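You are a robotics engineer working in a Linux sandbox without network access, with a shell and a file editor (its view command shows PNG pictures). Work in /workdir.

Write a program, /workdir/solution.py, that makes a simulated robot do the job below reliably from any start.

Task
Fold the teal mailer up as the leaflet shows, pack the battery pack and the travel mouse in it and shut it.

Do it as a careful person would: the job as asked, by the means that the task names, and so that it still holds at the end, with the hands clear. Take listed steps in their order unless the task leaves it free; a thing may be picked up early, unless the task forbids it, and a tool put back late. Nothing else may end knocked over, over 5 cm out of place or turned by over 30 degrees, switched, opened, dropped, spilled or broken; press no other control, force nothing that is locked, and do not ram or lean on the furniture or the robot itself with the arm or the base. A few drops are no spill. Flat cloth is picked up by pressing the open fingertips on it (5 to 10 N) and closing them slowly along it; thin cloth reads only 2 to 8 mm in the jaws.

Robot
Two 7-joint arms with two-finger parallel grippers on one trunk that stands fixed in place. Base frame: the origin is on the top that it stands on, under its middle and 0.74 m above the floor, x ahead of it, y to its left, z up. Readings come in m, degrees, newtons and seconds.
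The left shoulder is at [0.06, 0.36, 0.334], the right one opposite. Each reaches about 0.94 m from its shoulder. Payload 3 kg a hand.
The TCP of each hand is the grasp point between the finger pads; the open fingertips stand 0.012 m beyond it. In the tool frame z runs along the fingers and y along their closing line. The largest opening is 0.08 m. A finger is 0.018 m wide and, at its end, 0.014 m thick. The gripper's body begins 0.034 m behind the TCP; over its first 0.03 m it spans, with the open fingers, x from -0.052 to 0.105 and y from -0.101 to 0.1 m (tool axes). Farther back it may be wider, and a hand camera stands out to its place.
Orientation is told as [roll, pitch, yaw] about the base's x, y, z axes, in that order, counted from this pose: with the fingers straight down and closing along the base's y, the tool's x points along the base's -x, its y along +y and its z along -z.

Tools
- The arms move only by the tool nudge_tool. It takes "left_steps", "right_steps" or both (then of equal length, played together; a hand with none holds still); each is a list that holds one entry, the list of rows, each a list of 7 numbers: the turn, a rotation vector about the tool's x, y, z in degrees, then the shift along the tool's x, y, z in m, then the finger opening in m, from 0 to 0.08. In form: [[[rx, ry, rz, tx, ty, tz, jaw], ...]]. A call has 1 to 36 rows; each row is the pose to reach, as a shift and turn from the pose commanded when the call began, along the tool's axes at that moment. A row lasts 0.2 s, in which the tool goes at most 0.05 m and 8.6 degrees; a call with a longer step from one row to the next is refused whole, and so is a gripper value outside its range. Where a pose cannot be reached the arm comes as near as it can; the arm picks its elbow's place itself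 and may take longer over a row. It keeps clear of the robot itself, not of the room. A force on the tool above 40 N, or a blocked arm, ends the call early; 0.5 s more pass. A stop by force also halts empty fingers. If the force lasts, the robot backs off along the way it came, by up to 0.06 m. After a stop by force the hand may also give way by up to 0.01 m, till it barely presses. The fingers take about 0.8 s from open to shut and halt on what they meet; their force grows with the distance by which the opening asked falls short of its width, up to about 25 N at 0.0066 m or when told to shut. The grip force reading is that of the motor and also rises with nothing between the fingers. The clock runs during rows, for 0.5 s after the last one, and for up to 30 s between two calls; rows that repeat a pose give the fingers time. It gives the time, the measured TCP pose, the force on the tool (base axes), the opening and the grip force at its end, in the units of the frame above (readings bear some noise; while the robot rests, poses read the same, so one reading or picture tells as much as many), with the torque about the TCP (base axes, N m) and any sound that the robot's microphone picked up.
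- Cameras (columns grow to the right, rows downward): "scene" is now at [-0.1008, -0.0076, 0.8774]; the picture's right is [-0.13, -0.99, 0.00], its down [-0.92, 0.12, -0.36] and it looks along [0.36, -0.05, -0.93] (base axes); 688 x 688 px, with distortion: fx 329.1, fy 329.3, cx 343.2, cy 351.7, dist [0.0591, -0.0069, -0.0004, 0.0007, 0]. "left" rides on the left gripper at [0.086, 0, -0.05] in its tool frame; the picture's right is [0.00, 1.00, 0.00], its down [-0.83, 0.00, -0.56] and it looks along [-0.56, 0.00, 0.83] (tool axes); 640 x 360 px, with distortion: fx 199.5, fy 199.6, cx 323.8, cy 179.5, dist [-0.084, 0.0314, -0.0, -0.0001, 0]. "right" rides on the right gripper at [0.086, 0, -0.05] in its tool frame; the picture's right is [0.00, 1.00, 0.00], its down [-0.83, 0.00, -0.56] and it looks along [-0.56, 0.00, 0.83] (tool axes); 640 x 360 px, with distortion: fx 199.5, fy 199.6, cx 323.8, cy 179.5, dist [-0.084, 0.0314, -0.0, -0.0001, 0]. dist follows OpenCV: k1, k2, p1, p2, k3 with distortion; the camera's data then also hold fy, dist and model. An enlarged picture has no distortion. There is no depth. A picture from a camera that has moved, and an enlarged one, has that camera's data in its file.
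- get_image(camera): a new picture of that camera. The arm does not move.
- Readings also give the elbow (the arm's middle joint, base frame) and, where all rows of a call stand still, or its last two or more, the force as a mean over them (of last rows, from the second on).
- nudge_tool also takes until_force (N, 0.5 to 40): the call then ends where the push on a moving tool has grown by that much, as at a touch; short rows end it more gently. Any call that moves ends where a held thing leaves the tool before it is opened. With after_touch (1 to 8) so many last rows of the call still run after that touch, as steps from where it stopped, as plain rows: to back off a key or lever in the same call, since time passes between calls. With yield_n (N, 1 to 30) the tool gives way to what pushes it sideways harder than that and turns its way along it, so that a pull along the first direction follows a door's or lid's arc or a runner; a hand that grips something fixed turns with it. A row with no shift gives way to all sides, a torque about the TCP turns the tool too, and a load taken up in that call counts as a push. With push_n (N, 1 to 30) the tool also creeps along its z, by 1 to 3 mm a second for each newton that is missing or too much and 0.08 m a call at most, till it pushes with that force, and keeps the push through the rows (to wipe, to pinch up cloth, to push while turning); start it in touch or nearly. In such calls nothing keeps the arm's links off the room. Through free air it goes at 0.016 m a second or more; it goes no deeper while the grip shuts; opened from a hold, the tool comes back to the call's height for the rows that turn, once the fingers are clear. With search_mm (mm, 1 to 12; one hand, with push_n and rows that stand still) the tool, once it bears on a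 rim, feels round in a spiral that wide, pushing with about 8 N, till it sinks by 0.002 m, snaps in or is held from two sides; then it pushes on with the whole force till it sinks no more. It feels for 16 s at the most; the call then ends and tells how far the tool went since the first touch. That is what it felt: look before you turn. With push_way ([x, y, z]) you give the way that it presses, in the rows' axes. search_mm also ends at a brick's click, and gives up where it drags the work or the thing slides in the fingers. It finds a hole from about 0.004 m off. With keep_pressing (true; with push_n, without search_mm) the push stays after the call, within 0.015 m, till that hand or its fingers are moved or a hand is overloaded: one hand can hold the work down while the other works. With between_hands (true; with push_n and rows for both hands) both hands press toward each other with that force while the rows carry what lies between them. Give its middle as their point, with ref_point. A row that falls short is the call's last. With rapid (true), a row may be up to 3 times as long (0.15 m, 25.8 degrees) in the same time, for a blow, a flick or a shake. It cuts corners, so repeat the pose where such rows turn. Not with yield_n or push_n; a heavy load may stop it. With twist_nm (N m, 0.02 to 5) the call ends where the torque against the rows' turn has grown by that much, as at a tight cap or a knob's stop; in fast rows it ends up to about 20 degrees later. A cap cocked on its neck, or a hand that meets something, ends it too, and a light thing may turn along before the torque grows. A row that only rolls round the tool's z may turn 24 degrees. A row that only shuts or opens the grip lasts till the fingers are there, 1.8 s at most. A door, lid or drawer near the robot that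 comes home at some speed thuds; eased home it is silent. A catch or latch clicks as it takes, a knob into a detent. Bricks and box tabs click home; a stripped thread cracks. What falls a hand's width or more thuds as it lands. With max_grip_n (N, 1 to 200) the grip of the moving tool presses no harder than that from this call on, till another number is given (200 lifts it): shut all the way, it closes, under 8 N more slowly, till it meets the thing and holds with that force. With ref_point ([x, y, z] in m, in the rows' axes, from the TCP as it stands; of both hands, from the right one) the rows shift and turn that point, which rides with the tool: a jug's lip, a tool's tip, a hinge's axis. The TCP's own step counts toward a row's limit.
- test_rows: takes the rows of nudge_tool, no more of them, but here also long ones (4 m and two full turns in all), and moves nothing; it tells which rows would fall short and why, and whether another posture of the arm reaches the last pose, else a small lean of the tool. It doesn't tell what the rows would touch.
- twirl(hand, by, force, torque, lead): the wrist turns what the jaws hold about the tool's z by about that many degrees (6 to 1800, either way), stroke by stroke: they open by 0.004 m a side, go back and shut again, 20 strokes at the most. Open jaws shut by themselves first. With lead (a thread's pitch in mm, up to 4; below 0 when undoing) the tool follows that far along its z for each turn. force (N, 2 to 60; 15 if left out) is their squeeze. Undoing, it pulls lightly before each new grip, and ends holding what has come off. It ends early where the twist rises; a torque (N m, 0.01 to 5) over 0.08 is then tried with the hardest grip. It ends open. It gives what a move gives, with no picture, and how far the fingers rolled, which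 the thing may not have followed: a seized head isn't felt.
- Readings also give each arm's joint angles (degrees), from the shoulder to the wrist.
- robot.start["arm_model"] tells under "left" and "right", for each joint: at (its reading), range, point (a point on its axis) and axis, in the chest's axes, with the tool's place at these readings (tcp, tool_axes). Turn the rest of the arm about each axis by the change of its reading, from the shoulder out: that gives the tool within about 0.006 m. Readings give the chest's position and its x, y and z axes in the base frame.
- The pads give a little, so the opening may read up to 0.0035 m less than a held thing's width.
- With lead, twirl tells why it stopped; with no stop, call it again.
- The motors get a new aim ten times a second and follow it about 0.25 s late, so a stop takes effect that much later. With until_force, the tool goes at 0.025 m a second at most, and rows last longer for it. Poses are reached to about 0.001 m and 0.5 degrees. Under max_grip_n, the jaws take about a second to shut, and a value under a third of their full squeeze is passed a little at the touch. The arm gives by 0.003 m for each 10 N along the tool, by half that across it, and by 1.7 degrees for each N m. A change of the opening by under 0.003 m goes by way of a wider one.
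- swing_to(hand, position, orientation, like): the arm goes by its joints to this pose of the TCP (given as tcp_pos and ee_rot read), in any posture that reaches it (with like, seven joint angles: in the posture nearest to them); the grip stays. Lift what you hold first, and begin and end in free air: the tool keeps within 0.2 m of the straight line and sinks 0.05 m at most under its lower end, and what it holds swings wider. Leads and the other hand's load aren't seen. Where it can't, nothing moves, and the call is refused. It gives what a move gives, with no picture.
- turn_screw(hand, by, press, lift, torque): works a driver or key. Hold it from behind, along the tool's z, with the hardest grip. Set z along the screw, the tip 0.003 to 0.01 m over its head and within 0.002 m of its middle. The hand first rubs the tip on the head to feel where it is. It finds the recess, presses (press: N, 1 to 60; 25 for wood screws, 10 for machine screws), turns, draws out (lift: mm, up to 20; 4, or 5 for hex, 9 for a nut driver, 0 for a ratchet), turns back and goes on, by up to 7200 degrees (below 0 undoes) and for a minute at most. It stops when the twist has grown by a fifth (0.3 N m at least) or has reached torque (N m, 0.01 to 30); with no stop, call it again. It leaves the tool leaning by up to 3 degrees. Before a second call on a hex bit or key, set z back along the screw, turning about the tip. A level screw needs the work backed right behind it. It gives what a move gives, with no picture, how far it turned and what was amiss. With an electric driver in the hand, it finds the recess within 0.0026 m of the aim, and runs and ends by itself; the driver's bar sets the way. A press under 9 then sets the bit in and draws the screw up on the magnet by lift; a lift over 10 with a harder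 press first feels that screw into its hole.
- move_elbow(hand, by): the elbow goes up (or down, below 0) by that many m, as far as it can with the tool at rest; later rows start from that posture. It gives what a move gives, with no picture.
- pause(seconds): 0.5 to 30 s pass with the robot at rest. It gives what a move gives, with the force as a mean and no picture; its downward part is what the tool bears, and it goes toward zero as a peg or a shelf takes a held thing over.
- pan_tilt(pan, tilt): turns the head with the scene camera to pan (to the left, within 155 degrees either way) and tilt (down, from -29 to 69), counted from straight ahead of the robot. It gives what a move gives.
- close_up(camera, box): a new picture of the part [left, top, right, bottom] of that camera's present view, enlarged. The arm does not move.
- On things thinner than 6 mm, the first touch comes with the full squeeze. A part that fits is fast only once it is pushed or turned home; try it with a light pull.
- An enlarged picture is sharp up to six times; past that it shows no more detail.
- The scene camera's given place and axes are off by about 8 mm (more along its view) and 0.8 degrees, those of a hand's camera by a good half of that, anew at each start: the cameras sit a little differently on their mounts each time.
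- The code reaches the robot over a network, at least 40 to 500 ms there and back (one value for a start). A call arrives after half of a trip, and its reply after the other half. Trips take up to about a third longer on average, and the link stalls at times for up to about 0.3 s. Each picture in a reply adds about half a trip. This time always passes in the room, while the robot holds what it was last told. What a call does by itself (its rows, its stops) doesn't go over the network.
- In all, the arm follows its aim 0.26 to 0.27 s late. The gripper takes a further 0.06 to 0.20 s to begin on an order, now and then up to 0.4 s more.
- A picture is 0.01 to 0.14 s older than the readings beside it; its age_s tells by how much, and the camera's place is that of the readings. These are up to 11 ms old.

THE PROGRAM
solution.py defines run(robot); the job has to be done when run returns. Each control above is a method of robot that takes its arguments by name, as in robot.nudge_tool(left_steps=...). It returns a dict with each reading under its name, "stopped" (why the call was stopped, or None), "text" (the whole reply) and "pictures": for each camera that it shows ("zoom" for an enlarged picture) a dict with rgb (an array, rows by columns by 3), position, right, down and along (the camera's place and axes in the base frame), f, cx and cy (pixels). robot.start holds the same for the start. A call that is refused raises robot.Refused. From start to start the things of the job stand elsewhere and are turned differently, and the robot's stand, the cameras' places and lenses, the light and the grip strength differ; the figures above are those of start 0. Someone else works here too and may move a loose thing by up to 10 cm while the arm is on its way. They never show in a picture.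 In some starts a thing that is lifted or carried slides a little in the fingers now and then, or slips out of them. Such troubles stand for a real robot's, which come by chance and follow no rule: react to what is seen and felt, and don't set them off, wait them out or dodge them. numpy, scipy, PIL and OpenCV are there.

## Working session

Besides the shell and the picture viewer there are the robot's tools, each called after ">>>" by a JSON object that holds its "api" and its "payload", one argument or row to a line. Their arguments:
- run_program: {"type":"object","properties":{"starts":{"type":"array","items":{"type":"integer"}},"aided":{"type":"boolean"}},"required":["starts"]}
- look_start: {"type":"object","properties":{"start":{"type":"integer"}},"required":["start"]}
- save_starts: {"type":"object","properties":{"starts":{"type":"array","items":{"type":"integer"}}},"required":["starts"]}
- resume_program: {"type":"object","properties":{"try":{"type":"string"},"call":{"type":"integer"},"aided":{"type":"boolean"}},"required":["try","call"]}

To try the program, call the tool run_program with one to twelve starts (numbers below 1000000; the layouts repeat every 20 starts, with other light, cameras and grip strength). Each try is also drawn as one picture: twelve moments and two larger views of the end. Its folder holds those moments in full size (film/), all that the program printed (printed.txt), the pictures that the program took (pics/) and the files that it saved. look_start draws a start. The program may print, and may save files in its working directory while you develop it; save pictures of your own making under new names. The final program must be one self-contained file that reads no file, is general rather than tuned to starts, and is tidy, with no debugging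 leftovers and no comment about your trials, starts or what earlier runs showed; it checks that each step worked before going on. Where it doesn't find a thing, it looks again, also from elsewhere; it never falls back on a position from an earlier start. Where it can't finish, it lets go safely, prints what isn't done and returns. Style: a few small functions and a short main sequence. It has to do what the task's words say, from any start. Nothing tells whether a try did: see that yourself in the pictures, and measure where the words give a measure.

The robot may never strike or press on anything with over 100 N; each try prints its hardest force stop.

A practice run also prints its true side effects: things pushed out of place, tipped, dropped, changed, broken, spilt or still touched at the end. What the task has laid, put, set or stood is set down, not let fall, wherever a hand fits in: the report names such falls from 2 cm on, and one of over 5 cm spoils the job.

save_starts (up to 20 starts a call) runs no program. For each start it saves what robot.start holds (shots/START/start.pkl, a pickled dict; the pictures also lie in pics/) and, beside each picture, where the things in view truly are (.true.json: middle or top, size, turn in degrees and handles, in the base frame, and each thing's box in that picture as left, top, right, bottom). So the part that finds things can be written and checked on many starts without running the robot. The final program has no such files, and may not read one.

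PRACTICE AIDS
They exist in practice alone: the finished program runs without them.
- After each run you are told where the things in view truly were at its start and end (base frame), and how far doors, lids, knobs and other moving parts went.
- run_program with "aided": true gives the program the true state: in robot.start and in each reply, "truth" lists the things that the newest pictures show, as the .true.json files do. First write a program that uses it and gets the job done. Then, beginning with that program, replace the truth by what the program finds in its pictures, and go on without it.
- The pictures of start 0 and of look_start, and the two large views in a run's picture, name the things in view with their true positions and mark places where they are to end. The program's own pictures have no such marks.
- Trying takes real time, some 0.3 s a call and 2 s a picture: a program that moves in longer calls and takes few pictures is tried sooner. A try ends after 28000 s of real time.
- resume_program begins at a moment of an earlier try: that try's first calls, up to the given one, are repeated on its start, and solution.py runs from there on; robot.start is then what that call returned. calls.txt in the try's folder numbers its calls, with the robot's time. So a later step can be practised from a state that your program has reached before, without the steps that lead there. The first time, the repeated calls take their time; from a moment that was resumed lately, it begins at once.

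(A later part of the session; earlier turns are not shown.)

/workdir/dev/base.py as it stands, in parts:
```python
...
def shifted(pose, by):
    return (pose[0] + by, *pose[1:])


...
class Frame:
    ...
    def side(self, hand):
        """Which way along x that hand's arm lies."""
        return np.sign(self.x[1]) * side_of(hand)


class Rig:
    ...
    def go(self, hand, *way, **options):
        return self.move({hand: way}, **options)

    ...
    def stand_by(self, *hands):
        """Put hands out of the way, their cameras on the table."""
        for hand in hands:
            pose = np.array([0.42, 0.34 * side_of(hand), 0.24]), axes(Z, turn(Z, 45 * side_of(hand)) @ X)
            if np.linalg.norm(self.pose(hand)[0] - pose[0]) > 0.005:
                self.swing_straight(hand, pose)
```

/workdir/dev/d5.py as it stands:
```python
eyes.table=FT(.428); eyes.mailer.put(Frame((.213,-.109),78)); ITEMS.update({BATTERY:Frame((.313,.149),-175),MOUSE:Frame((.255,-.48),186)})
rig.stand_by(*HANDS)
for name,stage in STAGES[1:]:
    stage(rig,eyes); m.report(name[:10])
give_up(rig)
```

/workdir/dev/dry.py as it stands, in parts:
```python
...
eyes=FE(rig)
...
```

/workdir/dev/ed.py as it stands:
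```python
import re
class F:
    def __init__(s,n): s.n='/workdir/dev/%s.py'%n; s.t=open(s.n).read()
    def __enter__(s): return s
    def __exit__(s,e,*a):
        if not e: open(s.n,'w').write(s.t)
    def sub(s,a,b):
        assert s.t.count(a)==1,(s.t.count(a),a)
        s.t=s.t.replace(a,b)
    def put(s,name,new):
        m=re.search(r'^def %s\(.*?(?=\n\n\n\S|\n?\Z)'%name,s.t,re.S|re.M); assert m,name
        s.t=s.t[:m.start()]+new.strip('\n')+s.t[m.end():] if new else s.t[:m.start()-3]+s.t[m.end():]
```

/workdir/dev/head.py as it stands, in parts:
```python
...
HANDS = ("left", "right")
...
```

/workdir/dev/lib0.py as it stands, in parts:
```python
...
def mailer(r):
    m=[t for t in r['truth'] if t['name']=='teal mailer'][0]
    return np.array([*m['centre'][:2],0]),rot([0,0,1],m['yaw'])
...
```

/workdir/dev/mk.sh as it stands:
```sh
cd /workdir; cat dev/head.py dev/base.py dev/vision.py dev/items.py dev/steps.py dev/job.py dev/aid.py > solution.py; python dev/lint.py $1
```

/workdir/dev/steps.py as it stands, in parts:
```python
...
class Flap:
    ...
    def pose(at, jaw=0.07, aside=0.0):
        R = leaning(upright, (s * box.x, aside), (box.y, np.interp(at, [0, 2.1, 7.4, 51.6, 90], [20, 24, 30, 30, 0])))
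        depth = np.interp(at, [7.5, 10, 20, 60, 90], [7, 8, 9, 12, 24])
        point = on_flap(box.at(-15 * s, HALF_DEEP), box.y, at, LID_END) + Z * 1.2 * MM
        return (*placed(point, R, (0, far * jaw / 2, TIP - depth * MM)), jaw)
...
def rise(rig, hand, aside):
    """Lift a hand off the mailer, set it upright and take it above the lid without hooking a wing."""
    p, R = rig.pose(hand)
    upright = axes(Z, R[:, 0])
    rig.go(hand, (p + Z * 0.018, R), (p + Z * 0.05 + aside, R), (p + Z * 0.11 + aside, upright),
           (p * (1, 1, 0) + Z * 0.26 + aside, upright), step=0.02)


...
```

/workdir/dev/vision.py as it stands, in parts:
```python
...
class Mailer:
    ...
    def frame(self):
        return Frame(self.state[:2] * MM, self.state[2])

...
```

```bash
cd /workdir; python - <<'E'
import sys; sys.path.insert(0,'dev')
from ed import F
with F('steps') as f:
    f.sub('''                rig.go(holder, shifted(rig.pose(holder), Z * 0.05), step=0.012)
''','''                leave_back_ear(rig, box, holder)
''')
    f.sub('''def hand_room(pose, post):''','''def leave_back_ear(rig, box, hand):
    rise(rig, hand, box.side(hand) * box.x * 0.025 - box.y * 0.02)
    rig.stand_by(hand)


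def hand_room(pose, post):''')
with F('job') as f:
    f.sub('''        rise(rig, "right", box.side("right") * box.x * 0.025 - box.y * 0.02)
        rig.stand_by(*HANDS)
''','''        leave_back_ear(rig, box, "right")
        rig.stand_by("left")
''')
    f.sub('''    box = eyes.mailer.frame()
    rise(rig, "right", box.side("right") * box.x * 0.025 - box.y * 0.02)
    rig.stand_by("right")
''','''    leave_back_ear(rig, eyes.mailer.frame(), "right")
''')
E
sed -n '/^def rise/,/^def hand_room/p' dev/steps.py; sh dev/mk.sh; python dev/dry.py dev/d5.py; python dev/dry.py dev/d7.py 6 | cut -c1-150 | head -8
```

```text
def rise(rig, hand, aside):
    """Lift a hand off the mailer, set it upright and take it above the lid without hooking a wing."""
    p, R = rig.pose(hand)
    upright = axes(Z, R[:, 0])
    rig.go(hand, (p + Z * 0.018, R), (p + Z * 0.05 + aside, R), (p + Z * 0.11 + aside, upright),
           (p * (1, 1, 0) + Z * 0.26 + aside, upright), step=0.02)


def leave_back_ear(rig, box, hand):
    rise(rig, hand, box.side(hand) * box.x * 0.025 - box.y * 0.02)
    rig.stand_by(hand)


def hand_room(pose, post):
lint ok 1765 lines
  shift battery pack left 0 [0.386 0.291 0.   ]
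clearing t t  24 n11 | l err0 q4<169 q5 0..6 q6 -2..46 q7 -132..45 ey0.36 | r err0 q4<159 q5 -0..-0 q6 46..46 q7 -132..-132 ey0.36 gap1000
the front  t 140 n42 | l err0 q4<161 q5 0..45 q6 3..67 q7 -132..39 ey0.36 | r err0 q4<167 q5 -8..45 q6 -16..89 q7 -132..111 ey0.36 gap22
the ears   t 253 n83 | l err0 q4<168 q5 -45..3 q6 3..47 q7 -133..-6 ey0.40 | r err0 q4<168 q5 -45..14 q6 3..47 q7 -133..4 ey0.40 gap14
the back w t 412 n147 | l err0 q4<156 q5 -5..49 q6 9..89 q7 -124..35 ey0.36 | r err0 q4<168 q5 -86..0 q6 -2..68 q7 -133..7 ey0.45 gap6
the right  t 525 n194 | l err0 q4<169 q5 -5..29 q6 4..50 q7 -132..43 ey0.41 | r err0 q4<170 q5 -32..99 q6 5..56 q7 -132..68 ey0.48 gap8
packing th t 549 n203 | l err0 q4<171 q5 -21..5 q6 -1..46 q7 -132..68 ey0.36 gap170
  shift travel mouse right 24 [ 0.364 -0.225  0.   ]
packing th t 591 n221 | r err0 q4<171 q5 -37..14 q6 -1..46 q7 -132..52 ey0.43 gap173
the left w t 634 n235 | l err0 q4<159 q5 0..104 q6 46..66 q7 -132..27 ey0.36 | r err0 q4<163 q5 -74..-0 q6 8..46 q7 -132..33 ey0.36 gap73
the tuck a t 694 n256 | l err0 q4<163 q5 -74..0 q6 8..46 q7 -132..33 ey0.36 | r err0 q4<164 q5 -0..163 q6 7..74 q7 -132..62 ey0.55 gap22
shutting t t 762 n276 | l err0 q4<161 q5 0..107 q6 46..78 q7 -132..7 ey0.36 | r err0 q4<159 q5 -37..18 q6 13..72 q7 -132..-1 ey0.36 gap38
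  shift travel mouse right 36 [ 0.392 -0.383  0.   ]
shift_item      leaflet 43 mast 88 t  29 n12 | r err0 q4<159 q5 -0..70 q6 46..54 q7 -132..36 ey0.36 gap146
drag            leaflet 183 mast 117 t  52 n19 | l err0 q4<159 q5 0..42 q6 45..59 q7 -132..41 ey0.36 gap134
drag            leaflet 157 mast 166 t  71 n25 | l err0 q4<159 q5 0..39 q6 44..61 q7 -132..33 ey0.36 gap175
lift_front_wall leaflet 154 mast 22 t 119 n44 | l err0 q4<159 q5 0..52 q6 29..46 q7 -161..-132 ey0.36 | r err0 q4<166 q5 -33..-0 q6 -3..46 q7 -132..-8
carry           leaflet 188 mast 88 t 129 n49 | r err0 q4<166 q5 -5..-0 q6 6..9 q7 -59..-40 ey0.24 gap1000
hold_blank      leaflet 107 mast 275 t 144 n56 | l err0 q4<165 q5 0..0 q6 1..20 q7 -114..-114 ey0.33 gap1000
crease_front_walleaflet 107 mast 93 t 180 n60 | r err0 q4<165 q5 -0..20 q6 -13..40 q7 13..30 ey0.36 gap127
```

>>> {"api": "run_program", "payload": {
  "starts": [40,45,55,58,54,62,66,67,69,70,72,77],
  "aided": true
}}

```text
start 40: the program ran to its end; ended at 1166 s after 576 calls; force stops 1, the hardest at 40 N; side effects: none; picture: runs/081_start40/film.png
truly, at the start (base frame, m): teal mailer middle [0.306, -0.037, 0.002], turned 110.0 degrees; battery pack middle [0.272, 0.32, 0.008], turned -108.0 degrees; teal mailer inside top [0.302, -0.038, 0.003], turned 110.0 degrees; travel mouse middle [0.305, -0.38, 0.013], turned 96.0 degrees; teal mailer right front ear middle [0.346, 0.095, 0.002], turned to -0.0 degrees (shut 90.0, open 0.0); teal mailer front wall middle [0.384, -0.009, 0.002], turned to 0.0 degrees (shut 90.0, open 0.0); teal mailer left inner wall middle [0.369, -0.212, 0.002], turned to 0.0 degrees (shut 90.0, open 0.0); teal mailer left front ear middle [0.421, -0.114, 0.002],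 turned to -0.0 degrees (shut 90.0, open 0.0); teal mailer left wall top middle [0.358, -0.181, 0.002], turned to 0.0 degrees (shut 90.0, open 0.0); teal mailer right outer wall middle [0.265, 0.076, 0.002], turned to -0.0 degrees (shut 90.0, open 0.0); teal mailer right wall top middle [0.254, 0.107, 0.002], turned to 0.0 degrees (shut 90.0, open 0.0); teal mailer right inner wall middle [0.243, 0.138, 0.002], turned to 0.0 degrees (shut 90.0, open 0.0); teal mailer left outer wall middle [0.347, -0.15, 0.002], turned to -0.0 degrees (shut 90.0, open 0.0); teal mailer left back ear middle [0.267, -0.169, 0.002], turned to 0.0 degrees (shut 90.0, open 0.0)
truly, at the end (base frame, m): teal mailer middle [0.406, 0.001, 0.002], turned -86.0 degrees; battery pack middle [0.409, -0.033, 0.011], turned -177.0 degrees; travel mouse middle [0.407, 0.022, 0.016], turned 93.0 degrees; teal mailer left lid wing middle [0.404, 0.079, 0.075], turned to 94.3 degrees (shut 90.0, open 0.0); teal mailer left wall top middle [0.4, 0.089, 0.061], turned to 90.6 degrees (shut 90.0, open 0.0); teal mailer right wall top middle [0.411, -0.086, 0.061], turned to 89.0 degrees (shut 90.0, open 0.0); teal mailer right lid wing middle [0.413, -0.075, 0.075], turned to 97.3 degrees (shut 90.0, open 0.0); teal mailer left outer wall middle [0.4, 0.092, 0.031], turned to 89.5 degrees (shut 90.0, open 0.0); teal mailer right outer wall middle [0.411, -0.09, 0.031], turned to 89.5 degrees (shut 90.0, open 0.0); teal mailer left inner wall middle [0.4, 0.085, 0.031], turned to 88.7 degrees (shut 90.0, open 0.0); teal mailer right inner wall middle [0.411, -0.083, 0.032], turned to 90.3 degrees (shut 90.0, open 0.0); teal mailer tuck flap middle [0.354, -0.002, 0.121], turned to 40.6 degrees (shut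 90.0, open 0.0); teal mailer lid middle [0.422, 0.002, 0.092], turned to 57.2 degrees (shut 90.0, open 0.0); red trackball ball middle [0.153, -0.482, 0.024], turned 154.0 degrees; small white dish middle [0.153, -0.482, 0.01], turned 154.0 degrees; teal mailer back wall middle [0.462, 0.005, 0.031], turned to 86.0 degrees (shut 90.0, open 0.0)
truly, parts that move: teal mailer right front ear turns from 90 (shut) to 0 (open) degrees: -0 at the start, -22.9 to 161.6 on the way, 89.5 at the end; teal mailer front wall turns from 90 (shut) to 0 (open) degrees: 0 at the start, 0 to 146.3 on the way, 91.3 at the end; teal mailer left inner wall turns from 90 (shut) to 0 (open) degrees: 0 at the start, 0 to 103.1 on the way, 88.7 at the end; teal mailer left front ear turns from 90 (shut) to 0 (open) degrees: -0 at the start, -22.9 to 163.5 on the way, 89.5 at the end; teal mailer left wall top turns from 90 (shut) to 0 (open) degrees: 0 at the start, -0.2 to 97.7 on the way, 90.6 at the end; teal mailer right outer wall turns from 90 (shut) to 0 (open) degrees: -0 at the start, -0.1 to 90.5 on the way, 89.5 at the end; teal mailer right wall top turns from 90 (shut) to 0 (open) degrees: 0 at the start, -0.4 to 91.8 on the way, 89 at the end; teal mailer right inner wall turns from 90 (shut) to 0 (open) degrees: 0 at the start, 0 to 109.4 on the way, 90.3 at the end
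Stopped: the lid did not stay shut. Not done: shutting the lid.

start 45: the program ran to its end; ended at 916 s after 463 calls; force stops 0; side effects: none; picture: runs/081_start45/film.png
truly, at the start (base frame, m): teal mailer middle [0.372, -0.025, 0.002], turned 93.0 degrees; battery pack middle [0.228, 0.159, 0.008], turned 80.0 degrees; teal mailer inside top [0.368, -0.026, 0.003], turned 93.0 degrees; travel mouse middle [0.305, -0.38, 0.013], turned 96.0 degrees; teal mailer left inner wall middle [0.38, -0.211, 0.002], turned to 0.0 degrees (shut 90.0, open 0.0); teal mailer left wall top middle [0.378, -0.179, 0.002], turned to 0.0 degrees (shut 90.0, open 0.0); teal mailer left front ear middle [0.459, -0.133, 0.002], turned to -0.0 degrees (shut 90.0, open 0.0); teal mailer left outer wall middle [0.377, -0.146, 0.002], turned to -0.0 degrees (shut 90.0, open 0.0); teal mailer right front ear middle [0.449, 0.089, 0.002], turned to -0.0 degrees (shut 90.0, open 0.0); teal mailer left back ear middle [0.294, -0.14, 0.002], turned to 0.0 degrees (shut 90.0, open 0.0); teal mailer right inner wall middle [0.363, 0.16, 0.002], turned to 0.0 degrees (shut 90.0, open 0.0); teal mailer front wall middle [0.455, -0.022, 0.002], turned to -0.0 degrees (shut 90.0, open 0.0); teal mailer right wall top middle [0.365, 0.128, 0.002], turned to 0.0 degrees (shut 90.0, open 0.0); teal mailer right outer wall middle [0.366, 0.095, 0.002], turned to -0.0 degrees (shut 90.0, open 0.0); teal mailer left lid wing middle [0.21, -0.134, 0.002], turned to 0.0 degrees (shut 90.0, open 0.0)
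truly, at the end (base frame, m): teal mailer middle [0.404, -0.003, 0.002], turned -90.0 degrees; teal mailer right wall top middle [0.403, -0.091, 0.061], turned to 88.8 degrees (shut 90.0, open 0.0); teal mailer left wall top middle [0.404, 0.085, 0.061], turned to 88.1 degrees (shut 90.0, open 0.0); teal mailer right outer wall middle [0.403, -0.094, 0.031], turned to 89.5 degrees (shut 90.0, open 0.0); teal mailer right back ear middle [0.436, -0.091, 0.032], turned to 89.4 degrees (shut 90.0, open 0.0); teal mailer left outer wall middle [0.404, 0.088, 0.031], turned to 89.5 degrees (shut 90.0, open 0.0); teal mailer right inner wall middle [0.403, -0.087, 0.032], turned to 90.5 degrees (shut 90.0, open 0.0); teal mailer left back ear middle [0.438, 0.084, 0.032], turned to 89.4 degrees (shut 90.0, open 0.0); teal mailer right lid wing middle [0.411, -0.08, 0.037], turned to 96.9 degrees (shut 90.0, open 0.0); teal mailer left inner wall middle [0.404, 0.081, 0.032], turned to 91.2 degrees (shut 90.0, open 0.0); teal mailer left lid wing middle [0.413, 0.074, 0.037], turned to 97.3 degrees (shut 90.0, open 0.0); teal mailer lid middle [0.411, -0.003, 0.058], turned to 98.5 degrees (shut 90.0, open 0.0); red trackball ball middle [0.152, -0.516, 0.024], turned 178.0 degrees; small white dish middle [0.152, -0.516, 0.01], turned 178.0 degrees; teal mailer back wall middle [0.461, -0.003, 0.031], turned to 84.0 degrees (shut 90.0, open 0.0); teal mailer tuck flap middle [0.356, -0.003, 0.03], turned to 80.3 degrees (shut 90.0, open 0.0)
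truly, parts that move: teal mailer left inner wall turns from 90 (shut) to 0 (open) degrees: 0 at the start, 0 to 112.5 on the way, 91.2 at the end; teal mailer left wall top turns from 90 (shut) to 0 (open) degrees: 0 at the start, -0.3 to 92.9 on the way, 88.1 at the end; teal mailer left front ear turns from 90 (shut) to 0 (open) degrees: -0 at the start, -27.9 to 164.3 on the way, 89.5 at the end; teal mailer left outer wall turns from 90 (shut) to 0 (open) degrees: -0 at the start, -0 to 90.5 on the way, 89.5 at the end; teal mailer right front ear turns from 90 (shut) to 0 (open) degrees: -0 at the start, -27.9 to 162.9 on the way, 89.5 at the end; teal mailer left back ear turns from 90 (shut) to 0 (open) degrees: 0 at the start, 0 to 165.8 on the way, 89.4 at the end; teal mailer right inner wall turns from 90 (shut) to 0 (open) degrees: 0 at the start, 0 to 111 on the way, 90.5 at the end; teal mailer front wall turns from 90 (shut) to 0 (open) degrees: -0 at the start, -0 to 146.4 on the way, 91.2 at the end
The mailer is folded, packed and shut.

start 55: the program ran to its end; ended at 1103 s after 491 calls; force stops 1, the hardest at 40 N; side effects: none; picture: runs/081_start55/film.png
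truly, at the start (base frame, m): teal mailer middle [0.3, 0.21, 0.002], turned 75.0 degrees; battery pack middle [0.312, 0.546, 0.008], turned 105.0 degrees; teal mailer inside top [0.296, 0.211, 0.003], turned 75.0 degrees; travel mouse middle [0.164, -0.145, 0.013], turned -160.0 degrees; teal mailer right inner wall middle [0.347, 0.39, 0.002], turned to 0.0 degrees (shut 90.0, open 0.0); teal mailer right wall top middle [0.339, 0.358, 0.002], turned to 0.0 degrees (shut 90.0, open 0.0); teal mailer right outer wall middle [0.331, 0.327, 0.002], turned to -0.0 degrees (shut 90.0, open 0.0); teal mailer right front ear middle [0.408, 0.297, 0.002], turned to -0.0 degrees (shut 90.0, open 0.0); teal mailer front wall middle [0.38, 0.189, 0.002], turned to 0.0 degrees (shut 90.0, open 0.0); teal mailer left front ear middle [0.351, 0.082, 0.002], turned to -0.0 degrees (shut 90.0, open 0.0); teal mailer right back ear middle [0.249, 0.339, 0.002], turned to 0.0 degrees (shut 90.0, open 0.0); teal mailer right lid wing middle [0.165, 0.35, 0.002], turned to 0.0 degrees (shut 90.0, open 0.0); teal mailer left outer wall middle [0.269, 0.094, 0.002], turned to -0.0 degrees (shut 90.0, open 0.0); teal mailer left wall top middle [0.261, 0.062, 0.002], turned to 0.0 degrees (shut 90.0, open 0.0); teal mailer left inner wall middle [0.252, 0.031, 0.002], turned to 0.0 degrees (shut 90.0, open 0.0); teal mailer back wall middle [0.219, 0.231, 0.002], turned to -0.0 degrees (shut 90.0, open 0.0)
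truly, at the end (base frame, m): teal mailer middle [0.354, -0.001, 0.002], turned -90.0 degrees; teal mailer right wall top middle [0.353, -0.088, 0.061], turned to 88.4 degrees (shut 90.0, open 0.0); teal mailer left wall top middle [0.355, 0.087, 0.061], turned to 90.4 degrees (shut 90.0, open 0.0); teal mailer right outer wall middle [0.353, -0.092, 0.031], turned to 89.5 degrees (shut 90.0, open 0.0); teal mailer left outer wall middle [0.355, 0.09, 0.031], turned to 89.5 degrees (shut 90.0, open 0.0); teal mailer right inner wall middle [0.354, -0.084, 0.032], turned to 90.9 degrees (shut 90.0, open 0.0); teal mailer left inner wall middle [0.355, 0.083, 0.032], turned to 88.9 degrees (shut 90.0, open 0.0); teal mailer left lid wing middle [0.356, 0.077, 0.037], turned to 94.7 degrees (shut 90.0, open 0.0); teal mailer right lid wing middle [0.355, -0.077, 0.037], turned to 97.5 degrees (shut 90.0, open 0.0); teal mailer lid middle [0.355, -0.001, 0.058], turned to 91.6 degrees (shut 90.0, open 0.0); teal mailer back wall middle [0.408, -0.001, 0.031], turned to 90.9 degrees (shut 90.0, open 0.0); teal mailer tuck flap middle [0.303, 0.0, 0.03], turned to 87.9 degrees (shut 90.0, open 0.0); teal mailer front wall middle [0.3, 0.0, 0.031], turned to 89.5 degrees (shut 90.0, open 0.0); red trackball ball middle [0.055, -0.201, 0.024], turned 176.0 degrees
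truly, parts that move: teal mailer right inner wall turns from 90 (shut) to 0 (open) degrees: 0 at the start, 0 to 110.8 on the way, 90.9 at the end; teal mailer right wall top turns from 90 (shut) to 0 (open) degrees: 0 at the start, -0.4 to 90.5 on the way, 88.4 at the end; teal mailer right outer wall turns from 90 (shut) to 0 (open) degrees: -0 at the start, -0.2 to 90.5 on the way, 89.5 at the end; teal mailer right front ear turns from 90 (shut) to 0 (open) degrees: -0 at the start, -22.4 to 163.1 on the way, 89.5 at the end; teal mailer front wall turns from 90 (shut) to 0 (open) degrees: 0 at the start, 0 to 146.1 on the way, 89.5 at the end; teal mailer left front ear turns from 90 (shut) to 0 (open) degrees: -0 at the start, -22.4 to 162.3 on the way, 89.5 at the end; teal mailer right back ear turns from 90 (shut) to 0 (open) degrees: 0 at the start, -0.9 to 164.3 on the way, 89.4 at the end; teal mailer right lid wing turns from 90 (shut) to 0 (open) degrees: 0 at the start, 0 to 165 on the way, 97.5 at the end
The mailer is folded, packed and shut.

start 58: the program ran to its end; ended at 1168 s after 532 calls; force stops 1, the hardest at 40 N; side effects: none; picture: runs/081_start58/film.png
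truly, at the start (base frame, m): teal mailer middle [0.28, -0.054, 0.002], turned 87.0 degrees; battery pack middle [0.104, 0.174, 0.008], turned -4.0 degrees; teal mailer inside top [0.276, -0.054, 0.003], turned 87.0 degrees; travel mouse middle [0.305, -0.38, 0.013], turned 96.0 degrees; teal mailer right front ear middle [0.368, 0.053, 0.002], turned to -0.0 degrees (shut 90.0, open 0.0); teal mailer left front ear middle [0.356, -0.169, 0.002], turned to -0.0 degrees (shut 90.0, open 0.0); teal mailer front wall middle [0.363, -0.058, 0.002], turned to 0.0 degrees (shut 90.0, open 0.0); teal mailer left inner wall middle [0.27, -0.239, 0.002], turned to 0.0 degrees (shut 90.0, open 0.0); teal mailer left wall top middle [0.272, -0.207, 0.002], turned to 0.0 degrees (shut 90.0, open 0.0); teal mailer left outer wall middle [0.274, -0.174, 0.002], turned to -0.0 degrees (shut 90.0, open 0.0); teal mailer right outer wall middle [0.286, 0.066, 0.002], turned to -0.0 degrees (shut 90.0, open 0.0); teal mailer right wall top middle [0.288, 0.099, 0.002], turned to 0.0 degrees (shut 90.0, open 0.0); teal mailer right inner wall middle [0.29, 0.131, 0.002], turned to 0.0 degrees (shut 90.0, open 0.0)
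truly, at the end (base frame, m): teal mailer middle [0.409, 0.0, 0.002], turned -87.0 degrees; battery pack middle [0.407, -0.034, 0.011], turned 3.0 degrees; travel mouse middle [0.408, 0.024, 0.016], turned 91.0 degrees; teal mailer left lid wing middle [0.41, 0.079, 0.075], turned to 93.0 degrees (shut 90.0, open 0.0); teal mailer left wall top middle [0.405, 0.088, 0.061], turned to 89.1 degrees (shut 90.0, open 0.0); teal mailer right wall top middle [0.414, -0.087, 0.061], turned to 88.1 degrees (shut 90.0, open 0.0); teal mailer right lid wing middle [0.418, -0.075, 0.075], turned to 99.6 degrees (shut 90.0, open 0.0); teal mailer left outer wall middle [0.405, 0.091, 0.031], turned to 89.5 degrees (shut 90.0, open 0.0); teal mailer right outer wall middle [0.414, -0.091, 0.031], turned to 89.5 degrees (shut 90.0, open 0.0); teal mailer left back ear middle [0.438, 0.089, 0.032], turned to 89.4 degrees (shut 90.0, open 0.0); teal mailer right back ear middle [0.447, -0.086, 0.032], turned to 89.4 degrees (shut 90.0, open 0.0); teal mailer left inner wall middle [0.406, 0.084, 0.032], turned to 90.2 degrees (shut 90.0, open 0.0); teal mailer right inner wall middle [0.413, -0.084, 0.032], turned to 91.2 degrees (shut 90.0, open 0.0); teal mailer tuck flap middle [0.36, -0.002, 0.13], turned to 21.2 degrees (shut 90.0, open 0.0); teal mailer lid middle [0.427, 0.001, 0.092], turned to 59.1 degrees (shut 90.0, open 0.0); teal mailer back wall middle [0.466, 0.003, 0.031], turned to 84.2 degrees (shut 90.0, open 0.0)
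truly, parts that move: teal mailer right front ear turns from 90 (shut) to 0 (open) degrees: -0 at the start, -20.4 to 162.1 on the way, 89.5 at the end; teal mailer left front ear turns from 90 (shut) to 0 (open) degrees: -0 at the start, -20.4 to 164.6 on the way, 89.5 at the end; teal mailer front wall turns from 90 (shut) to 0 (open) degrees: 0 at the start, 0 to 145.3 on the way, 90 at the end; teal mailer left inner wall turns from 90 (shut) to 0 (open) degrees: 0 at the start, 0 to 106.7 on the way, 90.2 at the end; teal mailer left wall top turns from 90 (shut) to 0 (open) degrees: 0 at the start, -0.2 to 97.9 on the way, 89.1 at the end; teal mailer left outer wall turns from 90 (shut) to 0 (open) degrees: -0 at the start, -0 to 90.5 on the way, 89.5 at the end; teal mailer right outer wall turns from 90 (shut) to 0 (open) degrees: -0 at the start, -0.1 to 90.6 on the way, 89.5 at the end; teal mailer right wall top turns from 90 (shut) to 0 (open) degrees: 0 at the start, -0.3 to 90.4 on the way, 88.1 at the end
Stopped: the lid did not stay shut. Not done: shutting the lid.

start 54: the program ran to its end; ended at 1056 s after 520 calls; force stops 0; side effects: none; picture: runs/081_start54/film.png
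truly, at the start (base frame, m): teal mailer middle [0.029, -0.159, 0.002], turned -91.0 degrees; battery pack middle [0.305, -0.357, 0.008], turned 94.0 degrees; teal mailer inside top [0.033, -0.159, 0.003], turned -91.0 degrees; travel mouse middle [0.238, 0.229, 0.013], turned -172.0 degrees; keypad leaflet middle [0.639, -0.19, 0.133], turned -90.0 degrees; trackball leaflet middle [0.639, -0.62, 0.133], turned -90.0 degrees; mailer leaflet middle [0.642, 0.249, 0.133], turned -92.0 degrees; teal mailer tuck flap middle [0.273, -0.162, 0.002], turned to -0.0 degrees (shut 90.0, open 0.0)
truly, at the end (base frame, m): teal mailer middle [0.398, 0.0, 0.002], turned -92.0 degrees; red trackball ball middle [0.272, 0.328, 0.024], turned 1.0 degrees; small white dish middle [0.272, 0.328, 0.01], turned 1.0 degrees; mailer leaflet middle [0.642, 0.249, 0.133], turned -92.0 degrees; keypad leaflet middle [0.641, -0.19, 0.133], turned -91.0 degrees; teal mailer left wall top middle [0.401, 0.088, 0.061], turned to 88.8 degrees (shut 90.0, open 0.0); teal mailer right wall top middle [0.394, -0.088, 0.061], turned to 88.7 degrees (shut 90.0, open 0.0); blue test plug middle [0.408, 0.545, 0.006], turned -90.0 degrees; teal mailer left outer wall middle [0.401, 0.091, 0.031], turned to 89.5 degrees (shut 90.0, open 0.0); teal mailer right outer wall middle [0.394, -0.091, 0.031], turned to 89.5 degrees (shut 90.0, open 0.0); teal mailer right inner wall middle [0.394, -0.084, 0.032], turned to 90.6 degrees (shut 90.0, open 0.0); teal mailer left inner wall middle [0.401, 0.084, 0.032], turned to 90.5 degrees (shut 90.0, open 0.0); teal mailer right lid wing middle [0.396, -0.078, 0.037], turned to 95.1 degrees (shut 90.0, open 0.0); teal mailer left lid wing middle [0.403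, 0.077, 0.037], turned to 95.5 degrees (shut 90.0, open 0.0); blue test lead middle [0.309, 0.587, 0.003]; blue test plug middle [0.408, 0.629, 0.006], turned -90.0 degrees
truly, parts that move: teal mailer tuck flap turns from 90 (shut) to 0 (open) degrees: -0 at the start, -8.9 to 110.9 on the way, 87.1 at the end; teal mailer right lid wing turns from 90 (shut) to 0 (open) degrees: 0 at the start, -0.1 to 164.2 on the way, 95.1 at the end; teal mailer lid turns from 90 (shut) to 0 (open) degrees: -0 at the start, -8.2 to 92.6 on the way, 92.4 at the end; teal mailer right back ear turns from 90 (shut) to 0 (open) degrees: 0 at the start, 0 to 164 on the way, 89.4 at the end; teal mailer left lid wing turns from 90 (shut) to 0 (open) degrees: 0 at the start, -0.1 to 166.1 on the way, 95.5 at the end; teal mailer left back ear turns from 90 (shut) to 0 (open) degrees: 0 at the start, 0 to 165.7 on the way, 89.5 at the end; teal mailer back wall turns from 90 (shut) to 0 (open) degrees: -0 at the start, -0.1 to 92.5 on the way, 90.2 at the end; teal mailer left outer wall turns from 90 (shut) to 0 (open) degrees: -0 at the start, -0 to 90.4 on the way, 89.5 at the end
The mailer is folded, packed and shut.

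start 62: the program ran to its end; ended at 1150 s after 466 calls; force stops 1, the hardest at 40 N; side effects: none; picture: runs/081_start62/film.png
truly, at the start (base frame, m): teal mailer middle [0.335, -0.029, 0.002], turned 127.0 degrees; battery pack middle [0.412, 0.182, 0.008], turned -168.0 degrees; teal mailer inside top [0.332, -0.031, 0.003], turned 127.0 degrees; travel mouse middle [0.305, -0.38, 0.013], turned 96.0 degrees; teal mailer left inner wall middle [0.446, -0.177, 0.002], turned to 0.0 degrees (shut 90.0, open 0.0); teal mailer left wall top middle [0.427, -0.151, 0.002], turned to -0.0 degrees (shut 90.0, open 0.0); teal mailer left back ear middle [0.336, -0.167, 0.002], turned to 0.0 degrees (shut 90.0, open 0.0); teal mailer left outer wall middle [0.407, -0.125, 0.002], turned to -0.0 degrees (shut 90.0, open 0.0); teal mailer left lid wing middle [0.263, -0.209, 0.002], turned to 0.0 degrees (shut 90.0, open 0.0); teal mailer left front ear middle [0.467, -0.068, 0.002], turned to -0.0 degrees (shut 90.0, open 0.0); teal mailer back wall middle [0.268, -0.079, 0.002], turned to -0.0 degrees (shut 90.0, open 0.0); teal mailer lid middle [0.203, -0.128, 0.002], turned to -0.0 degrees (shut 90.0, open 0.0); teal mailer tuck flap middle [0.14, -0.175, 0.002], turned to -0.0 degrees (shut 90.0, open 0.0); teal mailer front wall middle [0.401, 0.021, 0.002], turned to 0.0 degrees (shut 90.0, open 0.0); teal mailer right front ear middle [0.334, 0.109, 0.002], turned to -0.0 degrees (shut 90.0, open 0.0)
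truly, at the end (base frame, m): teal mailer middle [0.398, -0.002, 0.002], turned -90.0 degrees; teal mailer right wall top middle [0.398, -0.09, 0.061], turned to 87.9 degrees (shut 90.0, open 0.0); teal mailer left wall top middle [0.398, 0.086, 0.061], turned to 88.4 degrees (shut 90.0, open 0.0); teal mailer right outer wall middle [0.398, -0.093, 0.031], turned to 89.5 degrees (shut 90.0, open 0.0); teal mailer left outer wall middle [0.398, 0.089, 0.031], turned to 89.5 degrees (shut 90.0, open 0.0); teal mailer right inner wall middle [0.398, -0.086, 0.032], turned to 91.4 degrees (shut 90.0, open 0.0); teal mailer right lid wing middle [0.403, -0.079, 0.037], turned to 97.5 degrees (shut 90.0, open 0.0); teal mailer left inner wall middle [0.398, 0.082, 0.032], turned to 90.9 degrees (shut 90.0, open 0.0); teal mailer left lid wing middle [0.402, 0.076, 0.037], turned to 94.6 degrees (shut 90.0, open 0.0); teal mailer lid middle [0.402, -0.002, 0.058], turned to 95.1 degrees (shut 90.0, open 0.0); teal mailer back wall middle [0.453, -0.002, 0.031], turned to 87.4 degrees (shut 90.0, open 0.0); teal mailer tuck flap middle [0.349, -0.002, 0.03], turned to 84.0 degrees (shut 90.0, open 0.0); teal mailer front wall middle [0.344, -0.002, 0.031], turned to 90.6 degrees (shut 90.0, open 0.0); red trackball ball middle [0.115, -0.509, 0.024], turned 157.0 degrees; small white dish middle [0.115, -0.509, 0.01], turned 157.0 degrees
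truly, parts that move: teal mailer left inner wall turns from 90 (shut) to 0 (open) degrees: 0 at the start, 0 to 111.2 on the way, 90.9 at the end; teal mailer left wall top turns from 90 (shut) to 0 (open) degrees: -0 at the start, -0.2 to 97.7 on the way, 88.4 at the end; teal mailer left back ear turns from 90 (shut) to 0 (open) degrees: 0 at the start, 0 to 165.1 on the way, 89.6 at the end; teal mailer left outer wall turns from 90 (shut) to 0 (open) degrees: -0 at the start, -0 to 90.4 on the way, 89.5 at the end; teal mailer left lid wing turns from 90 (shut) to 0 (open) degrees: 0 at the start, 0 to 164.9 on the way, 94.6 at the end; teal mailer left front ear turns from 90 (shut) to 0 (open) degrees: -0 at the start, -22.6 to 163.2 on the way, 89.5 at the end; teal mailer back wall turns from 90 (shut) to 0 (open) degrees: -0 at the start, -0 to 92.5 on the way, 87.4 at the end; teal mailer lid turns from 90 (shut) to 0 (open) degrees: -0 at the start, -6.3 to 95.3 on the way, 95.1 at the end
The mailer is folded, packed and shut.

start 66: the program ran to its end; ended at 1234 s after 552 calls; force stops 0; side effects: none; picture: runs/081_start66/film.png
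truly, at the start (base frame, m): teal mailer middle [0.138, -0.151, 0.002], turned -74.0 degrees; battery pack middle [0.279, -0.453, 0.008], turned -140.0 degrees; teal mailer inside top [0.142, -0.15, 0.003], turned -74.0 degrees; travel mouse middle [0.115, 0.177, 0.013], turned -86.0 degrees; keypad leaflet middle [0.639, -0.19, 0.133], turned -90.0 degrees; teal mailer tuck flap middle [0.373, -0.086, 0.002], turned to -0.0 degrees (shut 90.0, open 0.0); teal mailer lid middle [0.297, -0.107, 0.002], turned to -0.0 degrees (shut 90.0, open 0.0); teal mailer right lid wing middle [0.325, -0.204, 0.002], turned to 0.0 degrees (shut 90.0, open 0.0); trackball leaflet middle [0.639, -0.62, 0.133], turned -90.0 degrees; teal mailer right inner wall middle [0.188, -0.33, 0.002], turned to 0.0 degrees (shut 90.0, open 0.0); mailer leaflet middle [0.639, 0.24, 0.133], turned -90.0 degrees; teal mailer right wall top middle [0.179, -0.299, 0.002], turned to 0.0 degrees (shut 90.0, open 0.0); teal mailer left lid wing middle [0.271, -0.009, 0.002], turned to 0.0 degrees (shut 90.0, open 0.0); teal mailer right back ear middle [0.247, -0.236, 0.002], turned to 0.0 degrees (shut 90.0, open 0.0); teal mailer right outer wall middle [0.17, -0.267, 0.002], turned to -0.0 degrees (shut 90.0, open 0.0); teal mailer back wall middle [0.219, -0.129, 0.002], turned to -0.0 degrees (shut 90.0, open 0.0)
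truly, at the end (base frame, m): teal mailer middle [0.402, -0.005, 0.002], turned -90.0 degrees; mailer leaflet middle [0.639, 0.24, 0.133], turned -90.0 degrees; red trackball ball middle [0.24, 0.294, 0.024], turned 5.0 degrees; small white dish middle [0.24, 0.294, 0.01], turned 5.0 degrees; keypad leaflet middle [0.639, -0.19, 0.133], turned -90.0 degrees; teal mailer right wall top middle [0.401, -0.093, 0.061], turned to 89.3 degrees (shut 90.0, open 0.0); blue test plug middle [0.408, 0.545, 0.006], turned -90.0 degrees; teal mailer left wall top middle [0.402, 0.083, 0.061], turned to 89.1 degrees (shut 90.0, open 0.0); teal mailer right outer wall middle [0.401, -0.096, 0.031], turned to 89.5 degrees (shut 90.0, open 0.0); teal mailer right inner wall middle [0.401, -0.089, 0.032], turned to 90.0 degrees (shut 90.0, open 0.0); teal mailer right lid wing middle [0.404, -0.082, 0.037], turned to 97.7 degrees (shut 90.0, open 0.0); teal mailer left outer wall middle [0.402, 0.086, 0.031], turned to 89.5 degrees (shut 90.0, open 0.0); teal mailer left inner wall middle [0.402, 0.079, 0.032], turned to 90.2 degrees (shut 90.0, open 0.0); teal mailer left lid wing middle [0.405, 0.073, 0.037], turned to 94.2 degrees (shut 90.0, open 0.0); blue test lead middle [0.309, 0.587, 0.003]; blue test plug middle [0.408, 0.629, 0.006], turned -90.0 degrees
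truly, parts that move: teal mailer tuck flap turns from 90 (shut) to 0 (open) degrees: -0 at the start, -8.6 to 107.4 on the way, 86 at the end; teal mailer lid turns from 90 (shut) to 0 (open) degrees: -0 at the start, -8.5 to 93.6 on the way, 93.4 at the end; teal mailer right lid wing turns from 90 (shut) to 0 (open) degrees: 0 at the start, -0.1 to 164.2 on the way, 97.7 at the end; teal mailer right inner wall turns from 90 (shut) to 0 (open) degrees: 0 at the start, 0 to 110.8 on the way, 90 at the end; teal mailer right wall top turns from 90 (shut) to 0 (open) degrees: 0 at the start, -0.5 to 92 on the way, 89.3 at the end; teal mailer left lid wing turns from 90 (shut) to 0 (open) degrees: 0 at the start, -0.1 to 161.9 on the way, 94.2 at the end; teal mailer right back ear turns from 90 (shut) to 0 (open) degrees: 0 at the start, 0 to 165.9 on the way, 89.4 at the end; teal mailer right outer wall turns from 90 (shut) to 0 (open) degrees: -0 at the start, -0.1 to 90.4 on the way, 89.5 at the end
The mailer is folded, packed and shut.

start 67: the program ran to its end; ended at 936 s after 466 calls; force stops 1, the hardest at 40 N; side effects: none; picture: runs/081_start67/film.png
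truly, at the start (base frame, m): teal mailer middle [0.274, 0.008, 0.002], turned 102.0 degrees; battery pack middle [0.344, 0.294, 0.008], turned 47.0 degrees; teal mailer inside top [0.27, 0.007, 0.003], turned 102.0 degrees; travel mouse middle [0.305, -0.38, 0.013], turned 96.0 degrees; teal mailer right front ear middle [0.33, 0.134, 0.002], turned to -0.0 degrees (shut 90.0, open 0.0); teal mailer front wall middle [0.355, 0.026, 0.002], turned to 0.0 degrees (shut 90.0, open 0.0); teal mailer right inner wall middle [0.234, 0.189, 0.002], turned to 0.0 degrees (shut 90.0, open 0.0); teal mailer right wall top middle [0.241, 0.157, 0.002], turned to 0.0 degrees (shut 90.0, open 0.0); teal mailer right outer wall middle [0.248, 0.125, 0.002], turned to -0.0 degrees (shut 90.0, open 0.0); teal mailer left front ear middle [0.378, -0.083, 0.002], turned to -0.0 degrees (shut 90.0, open 0.0)
truly, at the end (base frame, m): teal mailer middle [0.398, 0.003, 0.002], turned -91.0 degrees; teal mailer left wall top middle [0.4, 0.091, 0.061], turned to 89.3 degrees (shut 90.0, open 0.0); teal mailer right wall top middle [0.397, -0.085, 0.061], turned to 88.9 degrees (shut 90.0, open 0.0); teal mailer left outer wall middle [0.4, 0.094, 0.031], turned to 89.5 degrees (shut 90.0, open 0.0); teal mailer right outer wall middle [0.397, -0.088, 0.031], turned to 89.5 degrees (shut 90.0, open 0.0); teal mailer left inner wall middle [0.4, 0.087, 0.032], turned to 90.0 degrees (shut 90.0, open 0.0); teal mailer left lid wing middle [0.401, 0.08, 0.037], turned to 97.0 degrees (shut 90.0, open 0.0); teal mailer right inner wall middle [0.397, -0.081, 0.032], turned to 90.4 degrees (shut 90.0, open 0.0); teal mailer right lid wing middle [0.399, -0.075, 0.037], turned to 94.5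 degrees (shut 90.0, open 0.0); red trackball ball middle [0.158, -0.502, 0.024], turned -160.0 degrees; teal mailer lid middle [0.399, 0.003, 0.058], turned to 91.8 degrees (shut 90.0, open 0.0); small white dish middle [0.158, -0.502, 0.01], turned -160.0 degrees; teal mailer back wall middle [0.452, 0.002, 0.031], turned to 90.7 degrees (shut 90.0, open 0.0); teal mailer tuck flap middle [0.347, 0.004, 0.03], turned to 87.7 degrees (shut 90.0, open 0.0); teal mailer front wall middle [0.344, 0.004, 0.031], turned to 89.7 degrees (shut 90.0, open 0.0)
truly, parts that move: teal mailer right front ear turns from 90 (shut) to 0 (open) degrees: -0 at the start, -22.2 to 164.3 on the way, 89.5 at the end; teal mailer front wall turns from 90 (shut) to 0 (open) degrees: 0 at the start, 0 to 146 on the way, 89.7 at the end; teal mailer right inner wall turns from 90 (shut) to 0 (open) degrees: 0 at the start, 0 to 109.5 on the way, 90.4 at the end; teal mailer right wall top turns from 90 (shut) to 0 (open) degrees: 0 at the start, -0.4 to 90.9 on the way, 88.9 at the end; teal mailer right outer wall turns from 90 (shut) to 0 (open) degrees: -0 at the start, -0 to 90.4 on the way, 89.5 at the end; teal mailer left front ear turns from 90 (shut) to 0 (open) degrees: -0 at the start, -22.2 to 164.4 on the way, 89.5 at the end; teal mailer right back ear turns from 90 (shut) to 0 (open) degrees: 0 at the start, 0 to 163.9 on the way, 89.4 at the end; teal mailer left inner wall turns from 90 (shut) to 0 (open) degrees: 0 at the start, 0 to 109.9 on the way, 90 at the end
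The mailer is folded, packed and shut.

start 69: the program ran to its end; ended at 1068 s after 476 calls; force stops 0; side effects: none; picture: runs/081_start69/film.png
truly, at the start (base frame, m): teal mailer middle [0.257, -0.142, 0.002], turned 111.0 degrees; battery pack middle [0.416, 0.007, 0.008], turned -121.0 degrees; teal mailer inside top [0.253, -0.144, 0.003], turned 111.0 degrees; travel mouse middle [0.301, -0.479, 0.013], turned 95.0 degrees; teal mailer left inner wall middle [0.322, -0.316, 0.002], turned to 0.0 degrees (shut 90.0, open 0.0); teal mailer front wall middle [0.335, -0.113, 0.002], turned to 0.0 degrees (shut 90.0, open 0.0); teal mailer left wall top middle [0.311, -0.286, 0.002], turned to 0.0 degrees (shut 90.0, open 0.0); teal mailer left front ear middle [0.373, -0.218, 0.002], turned to -0.0 degrees (shut 90.0, open 0.0); teal mailer right front ear middle [0.295, -0.01, 0.002], turned to -0.0 degrees (shut 90.0, open 0.0); teal mailer left outer wall middle [0.299, -0.255, 0.002], turned to -0.0 degrees (shut 90.0, open 0.0); teal mailer left back ear middle [0.219, -0.275, 0.002], turned to 0.0 degrees (shut 90.0, open 0.0)
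truly, at the end (base frame, m): teal mailer middle [0.399, -0.003, 0.002], turned -91.0 degrees; teal mailer right wall top middle [0.398, -0.09, 0.061], turned to 87.8 degrees (shut 90.0, open 0.0); teal mailer left wall top middle [0.4, 0.085, 0.061], turned to 89.2 degrees (shut 90.0, open 0.0); teal mailer right outer wall middle [0.398, -0.094, 0.031], turned to 89.5 degrees (shut 90.0, open 0.0); teal mailer left outer wall middle [0.401, 0.088, 0.031], turned to 89.5 degrees (shut 90.0, open 0.0); teal mailer right inner wall middle [0.398, -0.087, 0.032], turned to 91.5 degrees (shut 90.0, open 0.0); teal mailer right lid wing middle [0.399, -0.079, 0.037], turned to 97.9 degrees (shut 90.0, open 0.0); teal mailer left inner wall middle [0.4, 0.081, 0.032], turned to 90.1 degrees (shut 90.0, open 0.0); teal mailer left lid wing middle [0.401, 0.075, 0.037], turned to 94.6 degrees (shut 90.0, open 0.0); teal mailer lid middle [0.4, -0.003, 0.058], turned to 91.4 degrees (shut 90.0, open 0.0); teal mailer back wall middle [0.453, -0.003, 0.031], turned to 91.1 degrees (shut 90.0, open 0.0); teal mailer tuck flap middle [0.348, -0.002, 0.03], turned to 88.1 degrees (shut 90.0, open 0.0); teal mailer front wall middle [0.345, -0.002, 0.031], turned to 89.4 degrees (shut 90.0, open 0.0)
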